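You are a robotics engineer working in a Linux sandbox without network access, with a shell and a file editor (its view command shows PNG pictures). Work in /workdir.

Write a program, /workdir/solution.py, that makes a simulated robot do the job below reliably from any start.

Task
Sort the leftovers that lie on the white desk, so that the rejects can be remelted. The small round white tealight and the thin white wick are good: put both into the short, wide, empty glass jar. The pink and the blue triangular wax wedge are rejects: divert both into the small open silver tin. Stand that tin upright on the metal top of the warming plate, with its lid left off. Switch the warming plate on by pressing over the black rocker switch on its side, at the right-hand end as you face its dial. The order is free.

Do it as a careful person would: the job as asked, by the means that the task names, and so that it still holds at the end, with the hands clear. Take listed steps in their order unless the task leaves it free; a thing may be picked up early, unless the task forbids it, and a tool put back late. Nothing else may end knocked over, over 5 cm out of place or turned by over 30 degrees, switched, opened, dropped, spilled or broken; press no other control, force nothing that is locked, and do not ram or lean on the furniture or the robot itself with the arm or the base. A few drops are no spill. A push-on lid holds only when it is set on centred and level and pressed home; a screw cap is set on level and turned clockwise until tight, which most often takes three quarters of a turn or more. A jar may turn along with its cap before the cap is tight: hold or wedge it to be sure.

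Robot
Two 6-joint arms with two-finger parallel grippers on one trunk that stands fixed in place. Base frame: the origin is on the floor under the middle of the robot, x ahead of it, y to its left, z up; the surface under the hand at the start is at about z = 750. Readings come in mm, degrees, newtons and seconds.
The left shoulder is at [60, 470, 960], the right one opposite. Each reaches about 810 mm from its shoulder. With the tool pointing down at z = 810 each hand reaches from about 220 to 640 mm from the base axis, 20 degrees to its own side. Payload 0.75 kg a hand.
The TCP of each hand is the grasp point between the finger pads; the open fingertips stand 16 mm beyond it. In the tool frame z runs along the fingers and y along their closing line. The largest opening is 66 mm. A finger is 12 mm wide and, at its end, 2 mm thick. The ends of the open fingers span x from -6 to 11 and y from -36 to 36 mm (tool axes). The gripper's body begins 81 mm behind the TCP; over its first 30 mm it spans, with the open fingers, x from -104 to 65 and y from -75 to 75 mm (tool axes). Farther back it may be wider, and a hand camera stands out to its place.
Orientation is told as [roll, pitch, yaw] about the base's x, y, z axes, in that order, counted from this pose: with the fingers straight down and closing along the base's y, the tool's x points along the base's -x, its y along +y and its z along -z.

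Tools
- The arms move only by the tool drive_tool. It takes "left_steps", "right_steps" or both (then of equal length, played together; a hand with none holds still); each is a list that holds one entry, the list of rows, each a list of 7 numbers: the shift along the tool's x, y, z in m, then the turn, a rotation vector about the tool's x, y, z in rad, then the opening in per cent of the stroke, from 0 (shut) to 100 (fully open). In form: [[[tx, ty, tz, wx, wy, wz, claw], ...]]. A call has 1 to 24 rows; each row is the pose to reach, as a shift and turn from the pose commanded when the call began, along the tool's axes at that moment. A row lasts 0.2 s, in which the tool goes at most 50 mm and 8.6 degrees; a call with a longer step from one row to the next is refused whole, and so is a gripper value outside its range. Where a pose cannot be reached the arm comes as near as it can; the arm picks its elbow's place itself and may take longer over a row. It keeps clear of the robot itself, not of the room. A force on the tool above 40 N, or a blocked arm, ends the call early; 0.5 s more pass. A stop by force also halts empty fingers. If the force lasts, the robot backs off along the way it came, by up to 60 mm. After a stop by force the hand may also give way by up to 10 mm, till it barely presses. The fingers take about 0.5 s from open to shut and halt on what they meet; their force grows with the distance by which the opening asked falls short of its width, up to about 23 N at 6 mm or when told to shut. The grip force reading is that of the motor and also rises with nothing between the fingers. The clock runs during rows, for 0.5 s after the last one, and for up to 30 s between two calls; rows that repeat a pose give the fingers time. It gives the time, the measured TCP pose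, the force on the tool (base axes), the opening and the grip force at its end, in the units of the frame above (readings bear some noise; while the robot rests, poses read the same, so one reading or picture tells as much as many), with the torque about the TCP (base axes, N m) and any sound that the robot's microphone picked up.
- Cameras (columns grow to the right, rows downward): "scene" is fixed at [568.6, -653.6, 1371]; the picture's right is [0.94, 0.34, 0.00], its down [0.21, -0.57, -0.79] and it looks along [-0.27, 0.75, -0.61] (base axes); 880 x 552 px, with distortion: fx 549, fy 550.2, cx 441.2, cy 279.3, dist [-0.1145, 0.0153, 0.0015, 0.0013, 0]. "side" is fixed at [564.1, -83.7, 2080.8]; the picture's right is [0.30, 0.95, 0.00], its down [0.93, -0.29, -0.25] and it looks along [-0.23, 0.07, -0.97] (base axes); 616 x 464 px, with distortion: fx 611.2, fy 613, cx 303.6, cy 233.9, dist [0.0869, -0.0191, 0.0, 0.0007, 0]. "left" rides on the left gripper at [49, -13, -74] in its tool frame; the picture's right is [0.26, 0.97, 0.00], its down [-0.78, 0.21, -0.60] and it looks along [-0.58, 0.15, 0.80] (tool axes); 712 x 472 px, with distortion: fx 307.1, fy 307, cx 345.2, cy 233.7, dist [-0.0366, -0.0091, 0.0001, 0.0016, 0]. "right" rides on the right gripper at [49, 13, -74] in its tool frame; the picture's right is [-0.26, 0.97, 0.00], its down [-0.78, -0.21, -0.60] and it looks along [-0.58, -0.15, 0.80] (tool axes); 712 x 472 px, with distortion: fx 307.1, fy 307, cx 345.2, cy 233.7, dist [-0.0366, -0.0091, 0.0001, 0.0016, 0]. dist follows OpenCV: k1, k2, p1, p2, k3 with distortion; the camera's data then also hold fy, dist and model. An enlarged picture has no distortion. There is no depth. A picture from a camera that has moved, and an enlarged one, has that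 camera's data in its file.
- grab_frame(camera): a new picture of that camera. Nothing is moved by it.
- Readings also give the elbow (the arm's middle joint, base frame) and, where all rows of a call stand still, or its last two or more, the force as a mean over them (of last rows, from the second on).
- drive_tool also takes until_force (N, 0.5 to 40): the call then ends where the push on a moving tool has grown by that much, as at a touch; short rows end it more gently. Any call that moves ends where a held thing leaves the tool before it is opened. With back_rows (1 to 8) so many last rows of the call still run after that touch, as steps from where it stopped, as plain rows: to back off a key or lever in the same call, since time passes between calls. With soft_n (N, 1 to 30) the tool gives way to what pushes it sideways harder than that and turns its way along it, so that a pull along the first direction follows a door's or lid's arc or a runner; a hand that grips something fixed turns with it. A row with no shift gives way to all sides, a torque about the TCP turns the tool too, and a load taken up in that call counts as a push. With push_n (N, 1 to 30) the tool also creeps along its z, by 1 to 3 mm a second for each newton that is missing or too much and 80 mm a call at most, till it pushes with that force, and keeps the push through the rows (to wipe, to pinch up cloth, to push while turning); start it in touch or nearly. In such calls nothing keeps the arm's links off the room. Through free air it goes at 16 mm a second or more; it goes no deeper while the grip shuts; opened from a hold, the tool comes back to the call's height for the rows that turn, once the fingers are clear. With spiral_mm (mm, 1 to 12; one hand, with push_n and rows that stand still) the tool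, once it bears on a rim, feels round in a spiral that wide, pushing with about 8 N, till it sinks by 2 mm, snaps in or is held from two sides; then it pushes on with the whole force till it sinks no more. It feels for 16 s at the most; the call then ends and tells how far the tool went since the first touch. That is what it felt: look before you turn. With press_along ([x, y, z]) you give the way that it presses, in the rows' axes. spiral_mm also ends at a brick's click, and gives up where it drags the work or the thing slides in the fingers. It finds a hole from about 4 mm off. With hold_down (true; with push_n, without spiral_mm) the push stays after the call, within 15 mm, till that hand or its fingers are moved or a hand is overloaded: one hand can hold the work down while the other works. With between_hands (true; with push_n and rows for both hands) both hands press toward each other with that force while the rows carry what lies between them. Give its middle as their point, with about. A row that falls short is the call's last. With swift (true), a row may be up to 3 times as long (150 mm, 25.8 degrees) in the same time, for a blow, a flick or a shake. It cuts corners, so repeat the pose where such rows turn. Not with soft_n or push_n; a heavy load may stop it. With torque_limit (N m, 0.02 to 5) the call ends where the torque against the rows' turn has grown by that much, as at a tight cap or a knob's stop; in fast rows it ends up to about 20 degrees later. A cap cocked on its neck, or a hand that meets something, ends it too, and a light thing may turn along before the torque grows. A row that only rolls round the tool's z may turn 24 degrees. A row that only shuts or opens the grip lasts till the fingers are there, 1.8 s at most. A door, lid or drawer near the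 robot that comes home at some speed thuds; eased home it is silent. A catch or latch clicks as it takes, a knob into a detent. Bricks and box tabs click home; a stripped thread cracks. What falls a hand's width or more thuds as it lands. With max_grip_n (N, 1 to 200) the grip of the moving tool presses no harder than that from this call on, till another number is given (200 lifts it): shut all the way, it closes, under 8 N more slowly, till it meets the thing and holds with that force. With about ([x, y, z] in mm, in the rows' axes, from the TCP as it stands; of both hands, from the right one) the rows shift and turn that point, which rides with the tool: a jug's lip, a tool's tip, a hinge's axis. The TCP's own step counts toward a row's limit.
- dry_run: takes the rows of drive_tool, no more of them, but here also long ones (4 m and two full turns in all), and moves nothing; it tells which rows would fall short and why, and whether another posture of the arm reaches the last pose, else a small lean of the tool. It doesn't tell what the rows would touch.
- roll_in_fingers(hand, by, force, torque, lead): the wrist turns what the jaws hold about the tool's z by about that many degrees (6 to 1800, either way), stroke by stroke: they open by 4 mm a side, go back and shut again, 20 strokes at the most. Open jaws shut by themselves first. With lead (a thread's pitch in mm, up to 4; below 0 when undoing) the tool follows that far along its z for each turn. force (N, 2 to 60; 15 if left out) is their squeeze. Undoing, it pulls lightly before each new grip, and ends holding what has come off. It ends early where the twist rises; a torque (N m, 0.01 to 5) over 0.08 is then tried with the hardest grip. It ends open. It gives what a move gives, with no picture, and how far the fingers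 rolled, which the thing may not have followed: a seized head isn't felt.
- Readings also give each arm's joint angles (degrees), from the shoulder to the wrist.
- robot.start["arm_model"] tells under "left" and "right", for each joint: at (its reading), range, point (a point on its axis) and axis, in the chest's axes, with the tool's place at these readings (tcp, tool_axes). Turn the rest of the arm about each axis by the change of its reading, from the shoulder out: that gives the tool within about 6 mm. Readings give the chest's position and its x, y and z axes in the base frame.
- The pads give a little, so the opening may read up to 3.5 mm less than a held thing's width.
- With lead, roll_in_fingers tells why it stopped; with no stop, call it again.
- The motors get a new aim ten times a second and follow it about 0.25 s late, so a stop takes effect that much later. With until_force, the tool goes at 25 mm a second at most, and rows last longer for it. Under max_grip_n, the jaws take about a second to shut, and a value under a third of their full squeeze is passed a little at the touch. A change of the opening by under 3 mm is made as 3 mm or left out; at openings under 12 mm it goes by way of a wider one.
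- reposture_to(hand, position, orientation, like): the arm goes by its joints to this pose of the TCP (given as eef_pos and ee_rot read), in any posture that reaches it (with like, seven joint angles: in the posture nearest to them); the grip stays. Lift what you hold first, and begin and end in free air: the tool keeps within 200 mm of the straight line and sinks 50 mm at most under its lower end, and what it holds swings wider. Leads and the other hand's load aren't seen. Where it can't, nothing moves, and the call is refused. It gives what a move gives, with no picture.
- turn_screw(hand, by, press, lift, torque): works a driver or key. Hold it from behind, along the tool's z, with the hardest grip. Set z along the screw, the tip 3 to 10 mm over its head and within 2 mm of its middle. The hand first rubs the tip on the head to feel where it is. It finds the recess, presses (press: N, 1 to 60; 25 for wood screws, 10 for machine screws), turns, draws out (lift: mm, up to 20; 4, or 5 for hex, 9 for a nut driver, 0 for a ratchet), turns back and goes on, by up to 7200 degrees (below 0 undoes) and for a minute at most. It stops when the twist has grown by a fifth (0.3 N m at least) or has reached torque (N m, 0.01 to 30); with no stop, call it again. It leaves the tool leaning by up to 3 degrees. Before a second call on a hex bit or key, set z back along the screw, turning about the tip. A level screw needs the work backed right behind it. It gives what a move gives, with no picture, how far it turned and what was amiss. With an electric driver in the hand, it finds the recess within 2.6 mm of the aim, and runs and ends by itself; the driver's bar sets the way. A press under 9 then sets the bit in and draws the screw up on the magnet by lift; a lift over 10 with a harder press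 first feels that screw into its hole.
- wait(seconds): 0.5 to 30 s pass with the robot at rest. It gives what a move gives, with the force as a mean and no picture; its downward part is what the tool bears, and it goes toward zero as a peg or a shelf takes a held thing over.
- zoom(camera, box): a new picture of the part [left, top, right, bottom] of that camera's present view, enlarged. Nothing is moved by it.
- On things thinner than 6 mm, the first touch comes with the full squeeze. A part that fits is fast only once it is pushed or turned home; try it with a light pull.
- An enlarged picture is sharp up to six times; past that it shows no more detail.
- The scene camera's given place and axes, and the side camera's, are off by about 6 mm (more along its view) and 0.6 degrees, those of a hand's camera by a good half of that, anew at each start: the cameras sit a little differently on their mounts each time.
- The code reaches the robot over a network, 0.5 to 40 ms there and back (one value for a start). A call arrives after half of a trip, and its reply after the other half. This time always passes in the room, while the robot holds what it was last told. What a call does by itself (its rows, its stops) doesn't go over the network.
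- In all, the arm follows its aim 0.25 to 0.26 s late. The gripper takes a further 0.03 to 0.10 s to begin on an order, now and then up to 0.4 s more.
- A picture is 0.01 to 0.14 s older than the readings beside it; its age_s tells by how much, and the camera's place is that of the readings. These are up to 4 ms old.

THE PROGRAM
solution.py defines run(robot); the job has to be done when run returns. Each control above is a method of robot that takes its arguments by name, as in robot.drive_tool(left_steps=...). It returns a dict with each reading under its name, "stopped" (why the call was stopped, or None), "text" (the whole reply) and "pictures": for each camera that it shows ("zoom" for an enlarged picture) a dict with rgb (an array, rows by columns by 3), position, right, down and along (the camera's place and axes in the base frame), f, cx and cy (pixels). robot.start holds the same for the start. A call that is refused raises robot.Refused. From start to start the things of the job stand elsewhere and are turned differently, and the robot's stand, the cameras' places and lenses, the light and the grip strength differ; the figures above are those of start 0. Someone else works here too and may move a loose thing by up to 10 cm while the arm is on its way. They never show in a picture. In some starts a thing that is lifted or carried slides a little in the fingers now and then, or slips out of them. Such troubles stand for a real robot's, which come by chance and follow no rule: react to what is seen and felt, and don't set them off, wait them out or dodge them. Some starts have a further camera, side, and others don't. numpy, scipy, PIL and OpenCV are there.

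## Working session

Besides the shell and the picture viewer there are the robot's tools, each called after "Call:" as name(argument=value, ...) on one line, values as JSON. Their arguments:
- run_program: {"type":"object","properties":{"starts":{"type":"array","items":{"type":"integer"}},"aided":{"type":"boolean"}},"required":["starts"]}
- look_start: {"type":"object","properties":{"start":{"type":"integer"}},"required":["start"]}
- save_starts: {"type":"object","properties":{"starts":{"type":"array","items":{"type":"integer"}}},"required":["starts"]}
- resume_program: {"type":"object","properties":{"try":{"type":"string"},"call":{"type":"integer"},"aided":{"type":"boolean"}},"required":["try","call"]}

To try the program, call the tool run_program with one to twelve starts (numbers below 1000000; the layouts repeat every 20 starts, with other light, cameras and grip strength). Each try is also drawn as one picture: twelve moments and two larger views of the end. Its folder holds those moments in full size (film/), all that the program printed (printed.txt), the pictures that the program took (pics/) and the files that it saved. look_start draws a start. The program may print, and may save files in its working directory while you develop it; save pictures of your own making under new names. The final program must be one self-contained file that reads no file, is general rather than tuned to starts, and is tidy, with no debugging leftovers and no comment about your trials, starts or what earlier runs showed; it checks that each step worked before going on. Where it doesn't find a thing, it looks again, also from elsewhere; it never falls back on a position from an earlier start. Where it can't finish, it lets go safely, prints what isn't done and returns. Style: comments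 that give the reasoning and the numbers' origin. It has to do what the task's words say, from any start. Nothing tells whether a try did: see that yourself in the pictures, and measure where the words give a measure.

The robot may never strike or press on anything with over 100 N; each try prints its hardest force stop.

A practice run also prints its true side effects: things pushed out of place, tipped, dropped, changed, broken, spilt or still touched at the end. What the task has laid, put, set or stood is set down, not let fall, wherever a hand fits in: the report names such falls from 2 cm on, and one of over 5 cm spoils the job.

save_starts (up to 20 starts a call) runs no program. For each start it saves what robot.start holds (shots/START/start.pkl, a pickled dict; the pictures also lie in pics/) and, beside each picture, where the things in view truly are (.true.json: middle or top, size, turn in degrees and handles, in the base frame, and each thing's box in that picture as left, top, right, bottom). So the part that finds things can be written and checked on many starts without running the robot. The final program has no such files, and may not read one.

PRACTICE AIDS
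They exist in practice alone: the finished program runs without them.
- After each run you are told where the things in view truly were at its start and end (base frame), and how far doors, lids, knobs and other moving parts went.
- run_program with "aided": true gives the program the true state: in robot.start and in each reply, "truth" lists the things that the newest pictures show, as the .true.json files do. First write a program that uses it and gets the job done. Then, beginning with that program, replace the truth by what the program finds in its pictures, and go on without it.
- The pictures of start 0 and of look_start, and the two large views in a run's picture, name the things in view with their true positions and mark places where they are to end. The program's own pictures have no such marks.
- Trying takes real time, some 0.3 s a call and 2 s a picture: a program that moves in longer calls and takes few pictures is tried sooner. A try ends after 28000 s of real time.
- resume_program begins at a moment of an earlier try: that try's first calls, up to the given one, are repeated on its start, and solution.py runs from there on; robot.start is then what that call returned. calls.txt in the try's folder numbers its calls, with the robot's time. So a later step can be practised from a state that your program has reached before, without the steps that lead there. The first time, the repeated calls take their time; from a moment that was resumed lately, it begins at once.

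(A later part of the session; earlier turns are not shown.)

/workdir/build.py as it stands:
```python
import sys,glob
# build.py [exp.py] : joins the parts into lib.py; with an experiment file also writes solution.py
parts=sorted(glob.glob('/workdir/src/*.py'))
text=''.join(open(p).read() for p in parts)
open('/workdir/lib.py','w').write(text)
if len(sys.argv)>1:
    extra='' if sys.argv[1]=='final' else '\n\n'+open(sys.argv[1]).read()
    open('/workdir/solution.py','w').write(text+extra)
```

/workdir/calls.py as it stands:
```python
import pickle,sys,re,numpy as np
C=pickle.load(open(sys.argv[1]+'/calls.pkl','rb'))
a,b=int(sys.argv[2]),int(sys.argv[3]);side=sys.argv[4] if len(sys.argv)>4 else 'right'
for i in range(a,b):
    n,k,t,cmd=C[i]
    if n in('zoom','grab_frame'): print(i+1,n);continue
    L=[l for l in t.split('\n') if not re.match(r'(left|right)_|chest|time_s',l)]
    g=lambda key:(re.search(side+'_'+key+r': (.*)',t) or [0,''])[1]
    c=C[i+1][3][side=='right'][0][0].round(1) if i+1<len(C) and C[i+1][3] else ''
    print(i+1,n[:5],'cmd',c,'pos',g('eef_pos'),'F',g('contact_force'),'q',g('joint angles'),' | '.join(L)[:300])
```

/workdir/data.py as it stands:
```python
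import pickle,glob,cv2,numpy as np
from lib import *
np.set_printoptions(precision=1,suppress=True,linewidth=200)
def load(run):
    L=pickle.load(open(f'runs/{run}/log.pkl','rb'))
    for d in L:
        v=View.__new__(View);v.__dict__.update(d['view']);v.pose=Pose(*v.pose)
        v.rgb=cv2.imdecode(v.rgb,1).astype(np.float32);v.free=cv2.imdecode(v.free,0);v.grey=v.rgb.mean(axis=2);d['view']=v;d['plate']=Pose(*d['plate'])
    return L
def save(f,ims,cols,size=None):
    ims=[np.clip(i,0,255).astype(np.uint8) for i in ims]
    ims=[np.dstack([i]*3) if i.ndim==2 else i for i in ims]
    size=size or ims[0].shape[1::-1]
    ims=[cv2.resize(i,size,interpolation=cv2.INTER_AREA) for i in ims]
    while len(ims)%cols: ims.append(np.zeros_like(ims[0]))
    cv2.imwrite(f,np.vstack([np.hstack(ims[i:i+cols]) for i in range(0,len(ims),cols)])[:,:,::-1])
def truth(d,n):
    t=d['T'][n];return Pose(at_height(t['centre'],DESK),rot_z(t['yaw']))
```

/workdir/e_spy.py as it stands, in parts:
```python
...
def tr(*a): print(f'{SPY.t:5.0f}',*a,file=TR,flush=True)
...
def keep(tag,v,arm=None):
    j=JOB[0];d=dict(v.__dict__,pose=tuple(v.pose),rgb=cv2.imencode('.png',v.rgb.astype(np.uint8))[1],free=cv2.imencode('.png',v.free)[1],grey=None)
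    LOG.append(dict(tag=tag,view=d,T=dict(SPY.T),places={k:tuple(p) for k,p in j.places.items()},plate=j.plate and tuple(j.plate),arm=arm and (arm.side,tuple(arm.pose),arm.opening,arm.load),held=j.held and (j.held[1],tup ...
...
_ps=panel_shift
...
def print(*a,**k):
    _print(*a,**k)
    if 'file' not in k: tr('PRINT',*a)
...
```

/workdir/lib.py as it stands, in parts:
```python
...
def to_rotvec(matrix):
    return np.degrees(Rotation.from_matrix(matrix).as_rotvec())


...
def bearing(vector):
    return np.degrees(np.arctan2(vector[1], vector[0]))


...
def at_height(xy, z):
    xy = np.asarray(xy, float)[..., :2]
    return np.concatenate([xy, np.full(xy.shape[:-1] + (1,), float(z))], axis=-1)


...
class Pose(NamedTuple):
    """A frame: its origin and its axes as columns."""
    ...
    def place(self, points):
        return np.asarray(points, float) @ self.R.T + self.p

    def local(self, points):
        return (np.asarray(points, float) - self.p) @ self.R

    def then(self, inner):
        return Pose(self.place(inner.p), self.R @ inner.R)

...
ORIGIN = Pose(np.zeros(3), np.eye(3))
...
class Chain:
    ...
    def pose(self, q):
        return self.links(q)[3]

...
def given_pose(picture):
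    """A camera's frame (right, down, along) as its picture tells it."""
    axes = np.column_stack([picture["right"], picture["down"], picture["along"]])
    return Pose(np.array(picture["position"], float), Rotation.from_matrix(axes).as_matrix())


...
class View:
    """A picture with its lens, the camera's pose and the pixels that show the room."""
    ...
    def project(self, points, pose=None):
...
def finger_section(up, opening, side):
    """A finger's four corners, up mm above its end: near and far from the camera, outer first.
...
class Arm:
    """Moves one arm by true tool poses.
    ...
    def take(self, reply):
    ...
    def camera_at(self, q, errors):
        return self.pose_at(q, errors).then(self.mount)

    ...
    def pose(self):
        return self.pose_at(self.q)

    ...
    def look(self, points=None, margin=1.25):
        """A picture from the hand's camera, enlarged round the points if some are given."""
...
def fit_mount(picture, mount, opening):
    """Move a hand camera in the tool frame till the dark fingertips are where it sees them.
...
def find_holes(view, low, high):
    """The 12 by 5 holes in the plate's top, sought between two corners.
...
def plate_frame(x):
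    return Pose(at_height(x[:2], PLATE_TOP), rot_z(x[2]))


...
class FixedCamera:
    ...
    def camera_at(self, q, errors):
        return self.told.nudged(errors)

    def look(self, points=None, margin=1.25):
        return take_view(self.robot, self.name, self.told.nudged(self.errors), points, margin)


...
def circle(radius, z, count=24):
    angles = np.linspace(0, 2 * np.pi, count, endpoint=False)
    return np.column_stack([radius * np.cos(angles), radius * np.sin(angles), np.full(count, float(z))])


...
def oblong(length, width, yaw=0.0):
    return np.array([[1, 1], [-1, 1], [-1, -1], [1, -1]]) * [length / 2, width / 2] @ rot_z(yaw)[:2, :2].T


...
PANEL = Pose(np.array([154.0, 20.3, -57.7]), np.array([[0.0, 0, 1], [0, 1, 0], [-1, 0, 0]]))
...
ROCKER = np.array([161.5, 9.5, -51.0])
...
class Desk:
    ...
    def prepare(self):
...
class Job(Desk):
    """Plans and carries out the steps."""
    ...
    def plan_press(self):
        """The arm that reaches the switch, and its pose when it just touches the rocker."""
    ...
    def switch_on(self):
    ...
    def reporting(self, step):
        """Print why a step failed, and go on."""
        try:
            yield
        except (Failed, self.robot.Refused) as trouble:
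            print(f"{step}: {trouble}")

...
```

```bash
cd /workdir && grep -n "panel" runs/019_start32/trace.txt | head -1; python3 calls.py runs/019_start32 194 212 right | cut -c1-170; python3 calls.py runs/019_start37 262 272 right | cut -c1-170; cat > t_v.py <<'E'
from data import *
ims=[]
L=load('019_start32');D=[d for d in L if d['tag']=='switch_on'];
def mark(d,P,c=(0,255,0)):
    v=d['view'];a=v.rgb.copy()
    for u in v.project(P): cv2.circle(a,tuple(np.rint(u).astype(int)),1,c,-1)
    return a
d=D[0];ims.append(mark(d,d['plate'].place([ROCKER]))*1.5)
L=load('019_start37');D=[d for d in L if d['tag']=='switch_on'];d=D[0];ims.append(mark(d,d['plate'].place([ROCKER]))*1.5)
for d in L:
    if d['call'] in(151,157) and d['tag'].startswith('spot'):
        ims.append(mark(d,np.vstack([circle(29.5,800,40),circle(32.7,800,40)])+[360,36,0])*np.where(d['view'].free[...,None]>0,1,.6))
save('/tmp/a.png',ims,2)
E
python3 t_v.py
```

```text
55:  310 panel [2.9 0.4 0.5]
195 drive cmd [606.8 -57.  816.6] pos [602.4, -60.4, 805.6] F [-25.7, -12.8, 6.5] q [25.1, 64.9, 0.0, 48.7, 66.5, 50.0, -98.7] right joints allow a turn about the tool's 
196 drive cmd [606.5 -55.  816.6] pos [602.8, -58.0, 805.4] F [-26.4, -12.4, 6.9] q [25.3, 65.3, 0.0, 48.0, 66.2, 50.0, -98.2] right joints allow a turn about the tool's 
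197 drive cmd [606.2 -53.1 816.6] pos [603.0, -56.3, 806.4] F [-25.5, -13.3, 7.6] q [25.5, 65.4, 0.0, 47.6, 66.1, 49.9, -97.8] right joints allow a turn about the tool's 
198 drive cmd [605.9 -51.1 816.7] pos [602.7, -54.4, 806.2] F [-18.6, -9.5, 6.3] q [25.7, 65.7, 0.0, 47.1, 65.9, 49.8, -97.5] right joints allow a turn about the tool's z
199 drive cmd [605.7 -49.1 816.7] pos [602.1, -52.4, 805.7] F [-26.8, -13.1, 7.7] q [25.9, 65.8, 0.0, 47.0, 65.9, 49.7, -97.3] right joints allow a turn about the tool's 
200 drive cmd [605.4 -47.2 816.8] pos [603.1, -50.6, 806.5] F [-23.3, -11.9, 7.9] q [26.0, 66.1, 0.0, 46.1, 65.4, 49.7, -96.6] right joints allow a turn about the tool's 
201 drive cmd [611.  -72.  835.3] pos [603.5, -74.2, 799.3] F [27.7, 12.9, -11.7] q [23.8, 64.6, 0.0, 50.8, 67.6, 50.6, -100.9] right joints allow a turn about the tool's
202 drive cmd [ 595.3 -114.1  863.6] pos [590.4, -115.5, 830.6] F [25.1, 9.3, -9.4] q [20.3, 54.8, 0.0, 64.4, 69.7, 52.6, -106.5] right joints allow a turn about the tool
203 drive cmd [ 344.3  -27.2 1076.7] pos [347.5, -25.2, 1055.7] F [11.8, 17.2, 5.6] q [58.3, 11.4, 0.0, 82.8, -3.9, 51.5, -4.5] right joints allow a turn about the tool's
204 zoom
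205 drive cmd [ 593.9 -114.8  845.7] pos [588.6, -115.9, 835.4] F [-20.6, -7.3, 6.6] q [20.3, 53.9, 0.0, 65.3, 69.7, 52.5, -107.2] right joints allow a turn about the too
206 drive cmd [ 593.7 -114.9  844.7] pos [589.1, -115.8, 836.0] F [-14.7, -5.4, 5.4] q [20.3, 53.9, 0.0, 65.3, 70.0, 52.5, -107.6] right joints allow a turn about the too
207 drive cmd [ 586.3 -112.7  837.1] pos [586.8, -114.4, 833.1] F [5.9, 0.8, 3.5] q [20.5, 53.9, 0.0, 65.8, 70.3, 52.3, -107.9] right joints allow a turn about the tool's
208 drive cmd [ 593.1 -115.5  860.8] pos [587.0, -116.4, 831.6] F [15.1, 5.9, -5.9] q [20.3, 53.9, 0.0, 66.0, 70.2, 52.2, -107.7] right joints allow a turn about the tool
209 drive cmd [ 597.6 -113.8  868.9] pos [589.9, -115.9, 835.7] F [-7.5, -2.1, -5.0] q [20.3, 53.9, 0.0, 65.3, 70.2, 52.3, -107.4] right joints allow a turn about the too
210 grab_frame
211 drive cmd [607.5 -63.9 816.6] pos [604.2, -67.1, 805.1] F [-25.4, -12.9, 6.4] q [24.4, 64.6, 0.0, 49.7, 67.3, 50.2, -99.9] right joints allow a turn about the tool's 
212 drive cmd [603.3 -65.9 809.1] pos [603.5, -67.8, 803.3] F [-0.7, -0.4, 4.1] q [24.5, 64.6, 0.0, 49.8, 66.7, 50.2, -99.5] right joints allow a turn about the tool's z 
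263 drive cmd [617.4 -53.3 851.8] pos [610.8, -60.2, 815.0] F [-6.1, -4.0, -5.0] q [26.2, 60.2, 0.0, 58.9, 78.9, 39.3, -102.3] right joints allow a turn about the tool's 
264 drive cmd [616.9 -50.4 851.9] pos [611.6, -56.6, 819.6] F [-6.4, -4.6, -3.3] q [26.5, 60.2, 0.0, 58.1, 78.4, 39.2, -101.5] right joints allow a turn about the tool's 
265 drive cmd [616.6 -48.4 851.9] pos [610.6, -54.2, 820.0] F [-4.8, -4.5, -3.3] q [26.8, 60.2, 0.0, 58.0, 78.4, 39.0, -101.4] right joints allow a turn about the tool's 
266 drive cmd [616.3 -46.4 852. ] pos [610.8, -52.5, 821.5] F [-8.4, -7.0, -1.5] q [26.9, 60.2, 0.0, 57.7, 78.1, 38.9, -100.9] right joints allow a turn about the tool's 
267 drive cmd [616.  -44.4 852.1] pos [610.7, -50.4, 822.6] F [-10.6, -6.6, -1.1] q [27.1, 60.2, 0.0, 57.6, 78.1, 38.7, -100.8] right joints allow a turn about the tool's
268 drive cmd [615.6 -42.4 852.1] pos [611.3, -49.4, 824.0] F [-11.0, -7.7, -0.2] q [27.2, 60.2, 0.0, 57.3, 77.9, 38.5, -100.4] right joints allow a turn about the tool's
269 drive cmd [615.3 -40.5 852.2] pos [611.9, -48.0, 825.6] F [-6.3, -6.1, -1.0] q [27.4, 60.2, 0.0, 57.0, 77.7, 38.3, -100.2] right joints allow a turn about the tool's 
270 drive cmd [617.  -67.5 845.7] pos [610.3, -69.7, 811.1] F [22.5, 12.2, -11.8] q [25.4, 59.5, 0.0, 61.0, 80.0, 39.5, -104.3] right joints allow a turn about the tool's
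271 drive cmd [ 592.3 -106.4  873.9] pos [588.7, -108.1, 841.6] F [19.9, 9.6, -9.5] q [22.5, 49.3, 0.0, 75.7, 84.3, 41.4, -111.7] right joints allow a turn about the tool
272 drive cmd [ 345.3  -25.5 1071.5] pos [349.3, -24.1, 1049.5] F [6.9, 10.2, 0.1] q [57.1, 12.7, 0.0, 81.5, -0.3, 53.0, -4.2] right joints allow a turn about the tool's 
```

View /tmp/a.png

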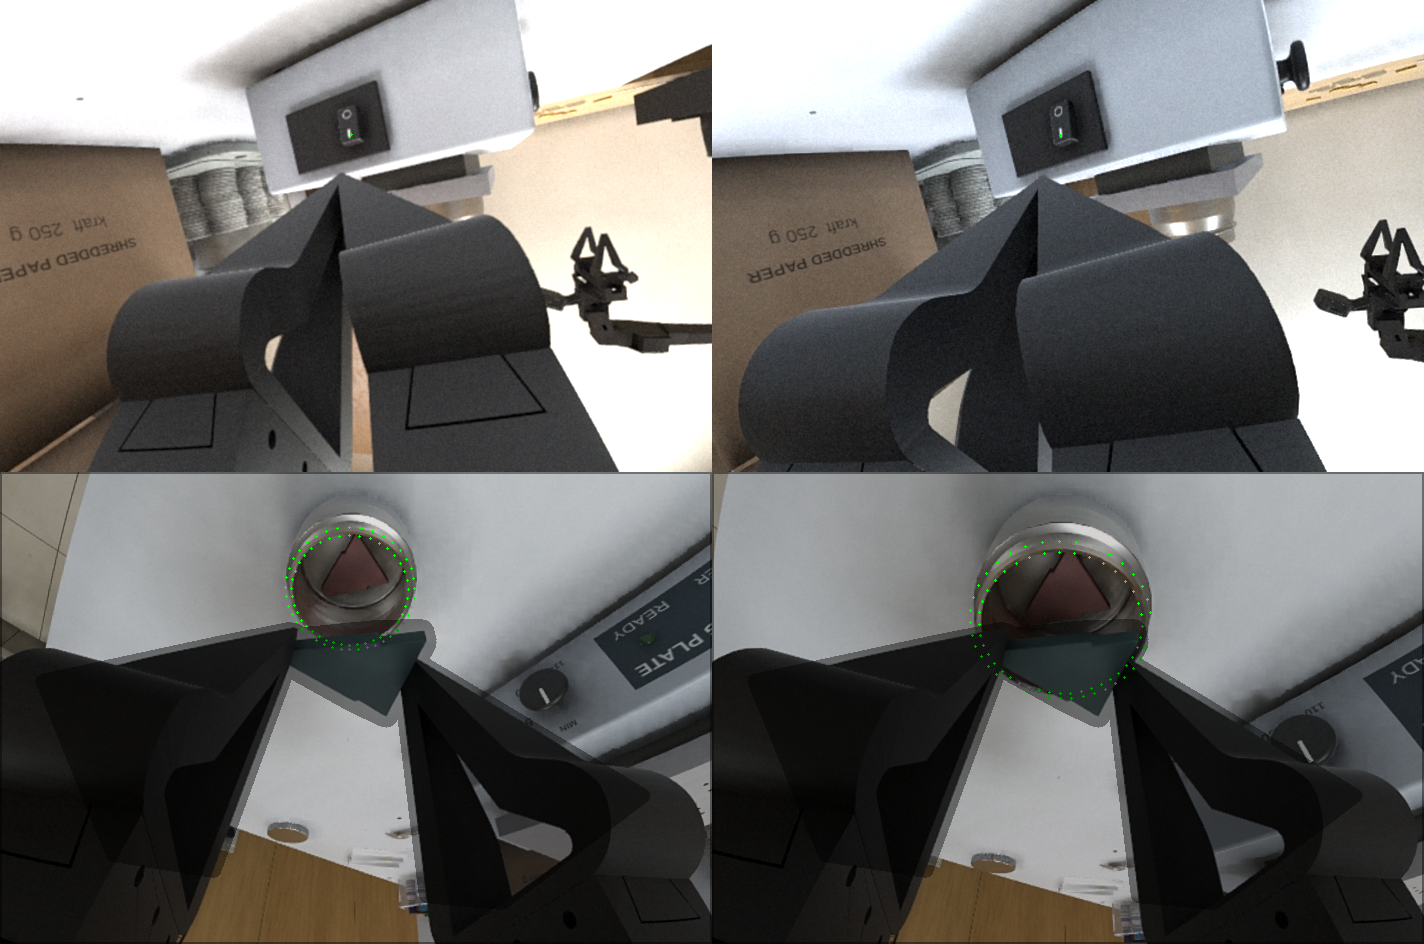

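```bash
cd /workdir && cat > e_sw.py <<'E'
exec(open('/workdir/e_spy.py').read())
def main(robot):
    j=Job(robot);j.survey=lambda *a:None;j.prepare();arm=j.arms[1]
    tip=np.vstack([finger_section(0,0,s) for s in(-1,1)])
    sl=arm.slide
    def slide(goal,*a,**k):
        sl(goal,*a,**k);P=j.plate.local(arm.pose.place(tip))-ROCKER;G=j.plate.local(goal.place(tip))-ROCKER
        v=arm.look();keep('press',v,arm);sh=_ps(v,j.plate)
        tr('goal',G[G[:,0].argmin()],'is',P[P[:,0].argmin()],'F',arm.force@j.plate.R,'q',arm.q,'panel',None if sh is None else sh@j.plate.R)
    arm.slide=slide
    a,p=j.plan_press();tr('err',arm.errors,'z',p.R[:,2]@j.plate.R)
    with j.reporting('sw'): j.switch_on()
_run=main
E
python3 build.py e_sw.py
```

```text
(no output)
```

Call:
run_program(starts=[32,37], aided=true)

```text
start 32: the program ran to its end; ended at 82 s after 60 calls; force stops 0; side effects: none; picture: runs/020_start32/film.png
truly, at the start (base frame, mm): tealight middle [601.0, -264.0, 758.0], turned -136.0 degrees; empty candle jar middle [286.0, -265.0, 794.0], turned 97.0 degrees; waxed wick middle [361.0, -176.0, 758.0], turned 14.0 degrees; wax wedge middle [318.0, 59.0, 753.0], turned 178.0 degrees; candle tin middle [415.0, 17.0, 775.0], turned -133.0 degrees; wax wedge middle [355.0, 159.0, 753.0], turned 50.0 degrees; warming plate top [587.0, 109.0, 862.0], turned -82.0 degrees; warming plate switch middle [618.0, -44.0, 806.0], turned to -0.0 degrees (shut 0.0, open 24.0); warming plate dial middle [502.0, 75.0, 795.0], turned to 0.0 degrees (shut 0.0, open 210.0); fan rotor middle [473.0, -960.0, 824.0], turned to 0.0 degrees (shut 0.0, open 360.0); warming plate middle [591.0, 101.0, 806.0], turned -82.0 degrees; fan head middle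 [474.0, -971.0, 824.0], turned to -0.0 degrees (shut 0.0, open 25.0); fan dial middle [474.0, -1116.0, 890.0], turned to 0.0 degrees (shut 0.0, open 120.0); heat gun middle [550.0, 402.0, 774.0], turned -103.0 degrees
truly, at the end (base frame, mm): tealight middle [601.0, -264.0, 758.0], turned -136.0 degrees; empty candle jar middle [286.0, -265.0, 794.0], turned 97.0 degrees; waxed wick middle [361.0, -176.0, 758.0], turned 14.0 degrees; wax wedge middle [318.0, 59.0, 753.0], turned 178.0 degrees; candle tin middle [415.0, 17.0, 775.0], turned -133.0 degrees; wax wedge middle [355.0, 159.0, 753.0], turned 50.0 degrees; warming plate top [587.0, 109.0, 862.0], turned -82.0 degrees; warming plate switch middle [618.0, -44.0, 806.0], turned to 0.3 degrees (shut 0.0, open 24.0); warming plate dial middle [502.0, 75.0, 795.0], turned to 0.0 degrees (shut 0.0, open 210.0); heat gun switch middle [558.0, 441.0, 803.0], turned to -0.0 degrees (shut 0.0, open 24.0); heat gun cord middle [598.0, 651.0, 947.0]; wax wedge middle [311.0, 670.0, 753.0], turned 50.0 degrees; heat gun middle [550.0, 402.0, 774.0], turned -103.0 degrees; wax wedge middle [264.0, 676.0, 753.0], turned -75.0 degrees; wax wedge middle [353.0, 705.0, 753.0], turned -80.0 degrees; wax wedge middle [293.0, 710.0, 753.0], turned 110.0 degrees
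truly, parts that move: warming plate switch turns from 0 (shut) to 24 (open) degrees: -0 at the start, -0 to 0.6 on the way, 0.3 at the end; warming plate dial turns from 0 (shut) to 210 (open) degrees: 0 at the start, 0 to 0 on the way, 0 at the end; fan rotor turns from 0 (shut) to 360 (open) degrees: 0 at the start, 0 to 0 on the way, 0 at the end; fan head turns from 0 (shut) to 25 (open) degrees: -0 at the start, -0 to -0 on the way, -0 at the end; fan dial turns from 0 (shut) to 120 (open) degrees: 0 at the start, 0 to 0 on the way, 0 at the end; heat gun switch turns from 0 (shut) to 24 (open) degrees: -0 at the start, -0 to -0 on the way, -0 at the end; front box flap turns from 0 (shut) to 200 (open) degrees: 181.1 at the start, 181.1 to 181.1 on the way, 181.1 at the end; tare key slides from 0 (shut) to 2 (open) mm: -0 at the start, -0 to -0 on the way, -0 at the end
sw: the POWER lamp is not lit

start 37: the program ran to its end; ended at 75 s after 55 calls; force stops 0; side effects: none; picture: runs/020_start37/film.png
truly, at the start (base frame, mm): tealight middle [496.0, -259.0, 758.0], turned -7.0 degrees; empty candle jar middle [426.0, -367.0, 794.0], turned 91.0 degrees; waxed wick middle [381.0, -175.0, 758.0], turned 179.0 degrees; wax wedge middle [362.0, -64.0, 753.0], turned 175.0 degrees; candle tin middle [359.0, 32.0, 775.0], turned 118.0 degrees; wax wedge middle [408.0, 153.0, 753.0], turned 116.0 degrees; warming plate top [587.0, 109.0, 862.0], turned -82.0 degrees; warming plate switch middle [618.0, -45.0, 806.0], turned to -0.0 degrees (shut 0.0, open 24.0); warming plate dial middle [502.0, 75.0, 795.0], turned to 0.0 degrees (shut 0.0, open 210.0); warming plate middle [591.0, 101.0, 806.0], turned -82.0 degrees; heat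 gun middle [550.0, 402.0, 774.0], turned -103.0 degrees; candle tin lid middle [600.0, -370.0, 755.0], turned -90.0 degrees
truly, at the end (base frame, mm): tealight middle [496.0, -259.0, 758.0], turned -7.0 degrees; empty candle jar middle [426.0, -367.0, 794.0], turned 91.0 degrees; waxed wick middle [381.0, -175.0, 758.0], turned 179.0 degrees; wax wedge middle [362.0, -64.0, 753.0], turned 175.0 degrees; candle tin middle [359.0, 32.0, 775.0], turned 118.0 degrees; wax wedge middle [408.0, 153.0, 753.0], turned 116.0 degrees; warming plate top [587.0, 109.0, 862.0], turned -82.0 degrees; warming plate switch middle [618.0, -45.0, 806.0], turned to 24.0 degrees (shut 0.0, open 24.0); warming plate dial middle [502.0, 75.0, 795.0], turned to 0.0 degrees (shut 0.0, open 210.0); heat gun switch middle [558.0, 440.0, 803.0], turned to -0.0 degrees (shut 0.0, open 24.0); heat gun cord middle [598.0, 651.0, 947.0]; wax wedge middle [311.0, 670.0, 753.0], turned 50.0 degrees; heat gun middle [550.0, 402.0, 774.0], turned -103.0 degrees; wax wedge middle [264.0, 676.0, 753.0], turned -75.0 degrees; wax wedge middle [353.0, 705.0, 753.0], turned -80.0 degrees; wax wedge middle [293.0, 710.0, 753.0], turned 110.0 degrees
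truly, parts that move: warming plate switch turns from 0 (shut) to 24 (open) degrees: -0 at the start, -0 to 24 on the way, 24 at the end; warming plate dial turns from 0 (shut) to 210 (open) degrees: 0 at the start, 0 to 0 on the way, 0 at the end; heat gun switch turns from 0 (shut) to 24 (open) degrees: -0 at the start, -0 to -0 on the way, -0 at the end; front box flap turns from 0 (shut) to 200 (open) degrees: 181.1 at the start, 181.1 to 181.1 on the way, 181.1 at the end; tare key slides from 0 (shut) to 2 (open) mm: -0 at the start, -0 to -0 on the way, -0 at the end
```

```bash
cd /workdir && cut -c6- runs/020_start32/trace.txt runs/020_start37/trace.txt | sed 's/  */ /g'; cat > t_v.py <<'E'
from data import *
ims=[]
for r in ('020_start32','020_start37'):
    D=[d for d in load(r) if d['tag']=='press']
    for d in [D[i] for i in (0,2,4,min(7,len(D)-3))]:
        v=d['view'];a=v.rgb.copy()*1.8
        P=np.vstack([d['plate'].place([ROCKER]),d['plate'].then(PANEL).place(at_height(oblong(37.5,61.5),0))])
        for u in v.project(P): cv2.circle(a,tuple(np.rint(u).astype(int)),1,(0,255,0),-1)
        ims.append(a[60:260,220:460])
save('/tmp/a.png',ims,4,(360,300))
E
python3 t_v.py
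```

```text
 err [-1.6 -0.2 -0.3 5.5 -0.8 1.3 -0.9 -0. 6. -0.3 -0.1 0. -0.1 -0.1 -0.2] z [-0.8 0.3 -0.5]
 panel [3. 0.4 0.1]
 goal [8.4 1.4 0.1] is [ 8.1 1.8 -0.3] F [ 1.1 -3.4 -6.6] q [ 24.5 64.9 49.3 66.9 50.2 -99.3] panel [0. 3.2 0.3]
 goal [4.4 1.4 0.1] is [4.4 2.2 1.8] F [ 8.4 -26.9 7.1] q [ 24.8 64.9 48.9 66.8 49.9 -99.3] panel [0. 3.5 0.4]
 goal [1.4 1.4 0.1] is [0.9 2.1 2.4] F [ 7.9 -22.7 6.5] q [ 25.1 65.2 48.3 66.8 50. -98.8] panel [0. 3.5 0.6]
 goal [-0.6 1.4 0.1] is [-1.2 2.1 2. ] F [ 8.2 -22.2 5.4] q [ 25.3 65.4 47.9 66.7 49.9 -98.5] panel [0. 3.6 0.5]
 goal [-2.6 1.4 0.1] is [-3.4 2. 2.4] F [ 6.8 -20.2 5.4] q [ 25.5 65.6 47.5 66.6 49.8 -98.1] panel [0. 3.3 0.7]
 goal [-4.6 1.4 0.1] is [-5.8 1.8 2.6] F [ 6.9 -21.1 6.8] q [ 25.8 65.7 47.2 66.4 49.6 -97.8] panel [0. 3.3 0.6]
 goal [-6.6 1.4 0.1] is [-7.3 2. 3.1] F [ 8.2 -23. 6.5] q [ 25.9 65.9 46.8 66.3 49.6 -97.5] panel [0. 3.3 0.5]
 goal [-8.6 1.4 0.1] is [-8.3 2.1 3.1] F [ 10.4 -27.9 8.5] q [ 26. 65.9 46.7 66.2 49.5 -97.3] panel [0. 3.3 0.6]
 goal [14.4 1.4 0.1] is [14.5 0.6 -4.6] F [ -9.6 29.3 -11.8] q [ 23.9 64.8 50.3 67.2 50.6 -100.2] panel [0. 3.2 0.4]
 goal [ 53.3 -18.3 30.6] is [ 53.4 -18.9 26.2] F [-5. 19.4 -9.5] q [ 20.3 54.9 64.3 69.6 52.7 -106.5] panel [0. 3.1 0.4]
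 PRINT sw: the POWER lamp is not lit
 err [-0.2 -0.2 0.3 2.4 -1.9 0. 0.3 -0.2 -0.8 -0.2 0.1 0. -0.2 -0.6 0.3] z [-0.8 0.4 -0.5]
 panel [-0. -0. 0.6]
 goal [ 9. -0. 0.6] is [8.4 0.9 0.4] F [-5.2 13.4 -7.6] q [ 26.1 59.9 59.9 80.1 38.9 -103.9] panel [0. 0.1 0.8]
 goal [ 5. -0. 0.6] is [ 3.5 -1. -0.1] F [ 7.2 -20.3 7.9] q [ 26.6 60. 59.7 80.2 38.7 -103.6] panel [0. 0.2 0.9]
 goal [ 2. -0. 0.6] is [ 1. -0.3 0.8] F [ 8.5 -21.3 7. ] q [ 26.8 60.2 59.2 80. 38.6 -103.1] panel [-0. -0.2 1.1]
 goal [ 0. -0. 0.6] is [-0.5 0.1 1.6] F [ 8.5 -21.8 6.5] q [ 26.9 60.4 58.8 79.6 38.5 -102.6] panel [ 0. -0.3 1. ]
 goal [-2. -0. 0.6] is [-0.7 1.1 1.8] F [ 8.6 -21.3 6.8] q [ 27. 60.5 58.5 79.5 38.4 -102.3] panel [0. 0.1 1.1]
 goal [-4. -0. 0.6] is [-0.9 2. 1.9] F [ 9.5 -21.8 7.3] q [ 27. 60.6 58.1 79.1 38.3 -101.7] panel [ 0. -0. 1.3]
 call 48 None ['heard: click']
 goal [-6. -0. 0.6] is [-3.9 1.1 1.1] F [ 8.2 -17.3 7.6] q [ 27.3 60.7 58.1 79.3 38. -101.8] panel [ 0. -0.2 1.1]
 goal [15. -0. 0.6] is [17. -0.9 -4.1] F [ -8.8 24.5 -10.8] q [ 25.4 59.5 61.2 80.3 39.4 -104.5] panel [0. 0. 0.8]
 goal [ 49.7 -28.7 31.1] is [ 48.8 -28.4 27. ] F [-5.3 21. -9.2] q [ 22.7 49.5 75.5 84.4 41.6 -112. ] panel [0. 0.2 0.6]
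```

View /tmp/a.png

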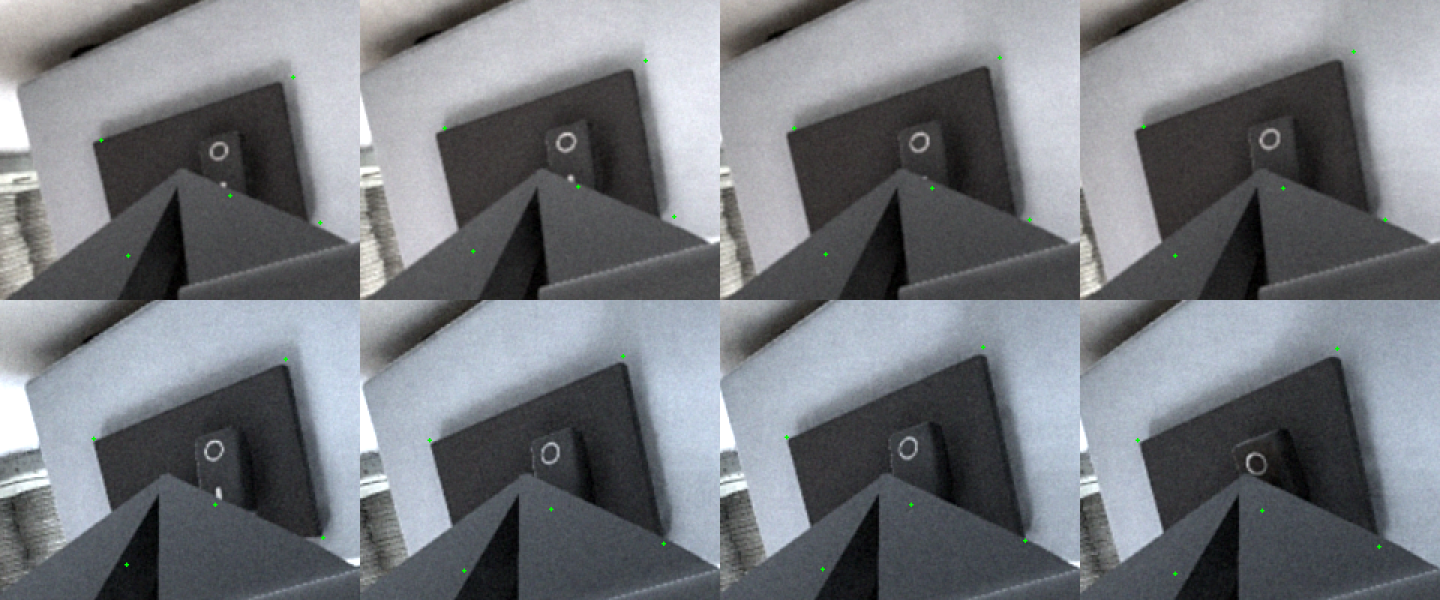

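```bash
cd /workdir && ls runs/020_start32/pics | head -40 | tr '\n' ' '; cat runs/020_start32/pics/$(ls runs/020_start32/pics | grep json | sed -n 12p); echo; cat runs/020_start32/pics/000_right.json; cat dev.py | head -20
```

```text
000_left.json 000_left.png 000_right.json 000_right.png 000_scene.json 000_scene.png 000_side.json 000_side.png 001_scene.json 001_scene.png 007_zoom.json 007_zoom.png 008_zoom.json 008_zoom.png 011_zoom.json 011_zoom.png 013_zoom.json 013_zoom.png 015_zoom.json 015_zoom.png 018_zoom.json 018_zoom.png 020_zoom.json 020_zoom.png 024_zoom.json 024_zoom.png 027_zoom.json 027_zoom.png 029_zoom.json 029_zoom.png 031_zoom.json 031_zoom.png 034_zoom.json 034_zoom.png 042_right.json 042_right.png 048_right.json 048_right.png 050_right.json 050_right.png {"position": [423.6, 377.0, 1073.1], "right": [0.8472, 0.5308, 0.0176], "down": [0.0815, -0.1625, 0.9833], "along": [0.5249, -0.8317, -0.181], "f": 1052.8, "cx": 317.2, "cy": 741.7, "age_s": 0.029}
{"position": [253.8, -731.0, 1091.5], "right": [0.2566, 0.9663, 0.0187], "down": [0.7899, -0.2208, 0.5721], "along": [0.557, -0.132, -0.82], "f": 307.1, "cx": 345.2, "cy": 233.7, "fy": 307.0, "dist": [-0.0366, -0.0091, 0.0001, 0.0016, 0], "model": "radial", "age_s": 0.023}import numpy as np, pickle
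from scipy.spatial.transform import Rotation as Rot
R_DOWN=np.diag([-1.,1,-1])
def rpy2R(r): return Rot.from_euler('xyz',r,degrees=True).as_matrix()@R_DOWN
def R2rpy(R): return Rot.from_matrix(R@R_DOWN).as_euler('xyz',degrees=True)
def rv(v): return Rot.from_rotvec(v).as_matrix()
def lg(R): return Rot.from_matrix(R).as_rotvec()
class Arm:
    def __init__(s,robot,side):
        s.robot,s.side=robot,side; s.r=robot.start
        s.cp,s.cR=s.pose(); s.claw=100
    def pose(s): return np.array(s.r[s.side+'_eef_pos'],float),rpy2R(s.r[s.side+'_ee_rot'])
    def go(s,p=None,R=None,claw=None,step=35,hold=0,**kw):
        p=s.cp if p is None else np.array(p,float); R=s.cR if R is None else R
        if claw is not None: s.claw=claw
        w=lg(s.cR.T@R); n=int(max(1,np.ceil(np.linalg.norm(p-s.cp)/step),np.ceil(np.degrees(np.linalg.norm(w))/7)))
        P=[(s.cp+(p-s.cp)*(i+1)/n,s.cR@rv(w*(i+1)/n)) for i in range(n)]+[(p,R)]*hold
        while P:
            c,P=P[:24],P[24:]
            rows=[list(s.cR.T@(a-s.cp)/1000)+list(lg(s.cR.T@b))+[s.claw] for a,b in c]
```

```bash
cd /workdir && cat > t_cal3.py <<'E'
from data import *
import json,re,sys,os
from multiprocessing import Pool
cv2.setNumThreads(1)
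def pic(f):
    d=json.load(open(f+'.json'));d['rgb']=cv2.imread(f+'.png')[:,:,::-1];return d
def parse(t):
    return {k:eval(v) for k,v in re.findall(r'^((?:left|right)_(?:eef_pos|ee_rot|joint angles|opening|contact_force)): ([-\[\d].*)$',t,re.M)}
def gather(run):
    f=f'/tmp/cal_{run}.pkl'
    if os.path.exists(f): return pickle.load(open(f,'rb'))
    C=pickle.load(open(f'runs/{run}/calls.pkl','rb'));L=pickle.load(open(f'runs/{run}/log.pkl','rb'));plate=Pose(*L[0]['plate']);end=L[0]['call'];del L
    out=[];last=None
    for i,(n,k,t,_) in enumerate(C[:end-1]):
        if t and 'eef_pos' in t and n!='zoom': last=parse(t)
        if n=='zoom' and k['camera'] in('left','right'):
            p=pic(f'runs/{run}/pics/{i+1:03d}_zoom');v=View(p,given_pose(p));h=find_holes(v,plate.p-[130,160,0],plate.p+[130,160,0])
            p['rgb']=np.zeros((8,8,3))
            if h: out.append((k['camera'],last,p,h))
    r=(plate,out,{s:pic(f'runs/{run}/pics/000_{s}') for s in('left','right')});pickle.dump(r,open(f,'wb'));return r
def one(run):
    plate,out,start=gather(run);o=run
    for side in('left','right'):
        S=[x for x in out if x[0]==side]
        class R: pass
        R.start=dict(S[0][1],pictures={side:S[0][2]});arm=Arm(R,side);told=arm.mount
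        m,q=fit_mount(start[side],told,66);arm.mount=m
        Q=[];V=[]
        for _,r,p,h in S: arm.take(r);Q.append(arm.q);V.append((View(p,ORIGIN),h))
        def res(x,free):
            e=x[:15]*Arm.SPREAD;fr=plate_frame(np.array([*plate.p[:2],bearing(plate.R[:,0])])+x[15:18]*[3,3,.5]);o=[x]
            for q,(v,(H,uv)) in zip(Q,V):
                o.append((((v.project(fr.place(H),arm.camera_at(q,e))-v.centre)*(1+free*x[18]*.02)+v.centre-uv)/v.focal[0]*307/.5).ravel())
            return np.concatenate(o)
        o+=f'\n  {side:5} mount {m.p-told.p} q{q:.2f} d{[int(np.linalg.norm(arm.camera_at(q,np.zeros(15)).p-plate.p)) for q in Q]}'
        for free in(0,1):
            f=optimize.least_squares(res,np.zeros(19),args=(free,),max_nfev=12);o+=f' | nudge {(f.x[:15]*Arm.SPREAD)[6:9]} f{f.x[18]*2:.1f}% cost {f.cost:.0f}'
    return o
if __name__=='__main__':
    with Pool(2) as P: print('\n'.join(P.map(one,sys.argv[1:],1)))
E
python3 t_cal3.py 019_start{29,30,31,32,34,35,36,37,39} 017_start{5,6}
```

```text
multiprocessing.pool.RemoteTraceback: 
"""
Traceback (most recent call last):
  File "/workdir/t_cal3.py", line 22, in one
    plate,out,start=gather(run);o=run
                    ~~~~~~^^^^^
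  File "/workdir/t_cal3.py", line 17, in gather
    p=pic(f'runs/{run}/pics/{i+1:03d}_zoom');v=View(p,given_pose(p));h=find_holes(v,plate.p-[130,160,0],plate.p+[130,160,0])
  File "/workdir/t_cal3.py", line 6, in pic
    d=json.load(open(f+'.json'));d['rgb']=cv2.imread(f+'.png')[:,:,::-1];return d
                ~~~~^^^^^^^^^^^
FileNotFoundError: [Errno 2] No such file or directory: 'runs/019_start30/pics/009_zoom.json'
"""

The above exception was the direct cause of the following exception:

Traceback (most recent call last):
  File "/workdir/t_cal3.py", line 40, in <module>
    with Pool(2) as P: print('\n'.join(P.map(one,sys.argv[1:],1)))
                                       ~~~~~^^^^^^^^^^^^^^^^^^^^
FileNotFoundError: [Errno 2] No such file or directory: 'runs/019_start30/pics/009_zoom.json'
```

```bash
cd /workdir && ls runs/019_start30/pics | grep png | head -20 | tr '\n' ' '; ls runs/019_start30/pics | wc -l; ls runs/019_start29/pics | wc -l; head -30 runs/019_start30/calls.txt | cut -c1-100 | grep -n zoom | tr '\n' ' '
```

```text
000_left.png 000_right.png 000_scene.png 000_side.png 001_scene.png 007_zoom.png 008_zoom.png 011_zoom.png 013_zoom.png 015_zoom.png 018_zoom.png 020_zoom.png 023_zoom.png 027_zoom.png 029_zoom.png 032_zoom.png 034_zoom.png 036_zoom.png 039_zoom.png 040_zoom.png 136
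130
6:6 10.0 s zoom 7:7 10.3 s zoom 9:9 12.8 s zoom 11:11 15.3 s zoom 13:13 17.2 s zoom 15:15 20.1 s zoom 17:17 22.5 s zoom 19:19 25.6 s zoom 22:22 31.1 s zoom 24:24 35.1 s zoom 26:26 37.5 s zoom 28:28 39.9 s zoom 30:30 42.3 s zoom 
```

```bash
cd /workdir && python3 - <<'E'
t=open('t_cal3.py').read()
t=t.replace("out=[];last=None","out=[];last=None;Z=iter(sorted(glob.glob(f'runs/{run}/pics/*_zoom.json')))")
t=t.replace("        if n=='zoom' and k","        if n=='zoom': z=next(Z)[:-5]\n        if n=='zoom' and k").replace("pic(f'runs/{run}/pics/{i+1:03d}_zoom')","pic(z)")
open('t_cal3.py','w').write(t)
E
rm -f /tmp/cal_*.pkl; python3 t_cal3.py 019_start{29,30,31,32,34,35,36,37,39} 017_start{5,6} | sed 's/  */ /g'
```

```text
019_start29
 left mount [ 0.5 -2.6 -2.4] q0.96 d[259, 206, 219, 310, 240] | nudge [-1. -0.2 -1. ] f0.0% cost 13 | nudge [-1.2 -0.2 -0.4] f-0.4% cost 10
 right mount [-0.1 3.4 1.2] q1.00 d[375, 303, 306, 316, 466] | nudge [-0.6 -0.1 -0.1] f0.0% cost 3 | nudge [-0.6 -0.1 -0.2] f0.0% cost 3
019_start30
 left mount [ 2. 0.8 -1.4] q0.94 d[272, 215, 234, 337, 273] | nudge [-0.2 -0.5 -0.2] f0.0% cost 9 | nudge [-0.2 -0.5 -0. ] f-0.1% cost 9
 right mount [-3.7 -1.1 4.7] q1.00 d[392, 323, 324, 325, 484] | nudge [-0.4 0. -0. ] f0.0% cost 3 | nudge [-0.4 0. -0.1] f0.0% cost 3
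019_start31
 left mount [ 2. -0.6 -0.4] q0.86 d[259, 207, 219, 315, 249] | nudge [-1.7 0.3 -0.3] f0.0% cost 34 | nudge [-1.7 0.3 -0.2] f-0.0% cost 34
 right mount [-0.5 -0.4 0.4] q1.00 d[430, 358, 367, 376, 532] | nudge [ 0.1 -0.9 -0. ] f0.0% cost 12 | nudge [ 0.2 -0.9 -0.4] f0.1% cost 12
019_start32
 left mount [ 1. 3.4 -2.7] q0.98 d[305, 239, 237, 251, 379] | nudge [-0.1 -0.2 0.1] f0.0% cost 8 | nudge [ 0.1 -0.3 -0.1] f0.1% cost 8
 right mount [ 5.8 -0.6 -6.4] q0.62 d[402, 336, 340, 338, 496] | nudge [-2.1 -1.2 4.7] f0.0% cost 35 | nudge [-0.4 -0.9 1.3] f1.3% cost 17
019_start34
 left mount [-0.6 -3.3 -1.7] q0.84 d[258, 210, 218, 319, 250] | nudge [-1.3 0.3 -0.7] f0.0% cost 15 | nudge [-1.2 0.3 -0.9] f0.1% cost 14
 right mount [3.2 2.7 2.1] q1.00 d[428, 356, 366, 369, 526] | nudge [ 0.2 0.5 -1.2] f0.0% cost 8 | nudge [-0.2 0.5 -0.2] f-0.4% cost 7
019_start35
 left mount [ 0.2 -1.5 5.3] q1.00 d[262, 207, 215, 327, 264] | nudge [-0.6 -0.7 0. ] f0.0% cost 8 | nudge [-0.6 -0.7 -0.1] f0.1% cost 8
 right mount [3.7 3.9 1.8] q1.00 d[399, 325, 330, 327, 484] | nudge [ 0.6 -0.9 -0.1] f0.0% cost 6 | nudge [ 0.6 -0.9 -0. ] f-0.0% cost 6
019_start36
 left mount [-2.3 -0.6 3. ] q0.96 d[263, 202, 226, 325, 256] | nudge [0.2 0.6 0.5] f0.0% cost 16 | nudge [ 0.4 0.6 -0. ] f0.3% cost 14
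 right mount [ 1.8 -0.3 2.9] q0.98 d[423, 352, 357, 358, 517] | nudge [-1.1 1.4 0.2] f0.0% cost 10 | nudge [-1. 1.4 -0.1] f0.1% cost 10
019_start37
 left mount [ 1.9 0.3 -1.7] q0.94 d[300, 241, 235, 241, 373] | nudge [-0.5 0.7 0.9] f0.0% cost 17 | nudge [-0.1 0.6 0.3] f0.3% cost 16
 right mount [-0.7 3.1 7.2] q1.00 d[388, 315, 320, 326, 482] | nudge [ 0.5 0.4 -0.4] f0.0% cost 4 | nudge [0.3 0.3 0.1] f-0.2% cost 3
019_start39
 left mount [-2.9 3.5 1.9] q0.96 d[276, 219, 211, 222, 344] | nudge [-0.3 0.1 0.4] f0.0% cost 11 | nudge [-0.2 0.1 0.2] f0.1% cost 11
 right mount [ 2.6 0.5 -2.6] q1.00 d[371, 298, 299, 304, 456] | nudge [-0.1 -1. 0.3] f0.0% cost 24 | nudge [ 0.2 -1. -0.4] f0.3% cost 22
017_start5
 left mount [ 3.5 -0.2 -2.6] q0.96 d[271, 215, 225, 335, 269] | nudge [-1.6 0.6 -0.1] f0.0% cost 10 | nudge [-1.6 0.6 -0.1] f-0.0% cost 10
 right mount [-0.6 -4.1 -1.6] q1.00 d[400, 327, 332, 345, 496] | nudge [ 0.2 -0.9 0.1] f0.0% cost 9 | nudge [ 0.4 -0.9 -0.3] f0.2% cost 9
017_start6
 left mount [ 3.7 -2.6 -0.9] q0.92 d[280, 223, 229, 350, 290] | nudge [-1.3 -0.2 -0.3] f0.0% cost 8 | nudge [-1.3 -0.1 0.1] f-0.3% cost 7
 right mount [-0.1 1. 5. ] q1.00 d[368, 300, 304, 309, 459] | nudge [ 0.4 -0.8 -0.6] f0.0% cost 5 | nudge [ 0.3 -0.8 -0.4] f-0.1% cost 5
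```

```bash
cd /workdir && cat > t_m.py <<'E'
from t_cal3 import *
for run in sys.argv[1:]:
    plate,out,start=gather(run);L=load(run)
    for side in('left','right'):
        S=[x for x in out if x[0]==side]
        class R: pass
        R.start=dict(S[0][1],pictures={side:S[0][2]});told=Arm(R,side).mount
        m,q=fit_mount(start[side],told,66);o=f'{run[4:]} {side:5} start {m.p-told.p} {to_rotvec(m.R@told.R.T)[2]:.1f} q{q:.2f}'
        for d in [d for d in L if d['tag']=='survey' and d['arm'] and d['arm'][0]==side][1:3]:
            m,q=fit_mount(dict(start[side],rgb=d['view'].rgb),told,d['arm'][2]);o+=f' | {m.p-told.p} {to_rotvec(m.R@told.R.T)[2]:.1f} q{q:.2f}'
        print(o)
E
python3 t_m.py 019_start{32,31,34,37} | sed 's/  */ /g'; python3 - <<'E'
import sys;sys.path.insert(0,'/workdir')
from t_cal3 import *
L=load('019_start32');d=[d for d in L if d['tag']=='survey' and d['arm'] and d['arm'][0]=='right'][1]
print(d['view'].focal,d['view'].centre)
save('/tmp/a.png',[pic('runs/019_start32/pics/000_right')['rgb'],d['view'].rgb],2)
E
```

```text
start32 left start [ 1. 3.4 -2.7] 0.1 q0.98 | [ 1.1 3.8 -3.2] 0.5 q0.66 | [ 1. 3.4 -2.7] 0.2 q0.92
start32 right start [ 5.8 -0.6 -6.4] 0.5 q0.62 | [ 3.6 -0.2 -1.7] 0.1 q1.00 | [ 3.6 -0.1 -1.8] 0.1 q0.94
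start31 left start [ 2. -0.6 -0.4] 0.4 q0.86 | [ 1.9 -1.2 0.2] -0.2 q0.96 | [ 1.9 -1.1 0.2] -0.1 q1.00
start31 right start [-0.5 -0.4 0.4] 0.5 q1.00 | [-0.5 -0.5 0.5] 0.5 q1.00 | [-0.5 -0.5 0.4] 0.5 q0.96
start34 left start [-0.6 -3.3 -1.7] 0.0 q0.84 | [-0.7 -3.4 -1.5] -0.1 q0.96 | [-0.7 -3.3 -1.5] 0.0 q0.98
start34 right start [3.2 2.7 2.1] 0.3 q1.00 | [3.2 2.6 2.3] 0.3 q1.00 | [3.2 2.7 2.3] 0.3 q0.96
start37 left start [ 1.9 0.3 -1.7] 0.3 q0.94 | [ 1.9 0.1 -1.7] 0.2 q0.64 | [ 1.9 0.4 -1.8] 0.4 q0.92
start37 right start [-0.7 3.1 7.2] 0.7 q1.00 | [-0.7 3.1 7.2] 0.7 q1.00 | [-0.7 3.1 7.2] 0.7 q0.92
[307.1 307. ] [345.2 233.7]
```

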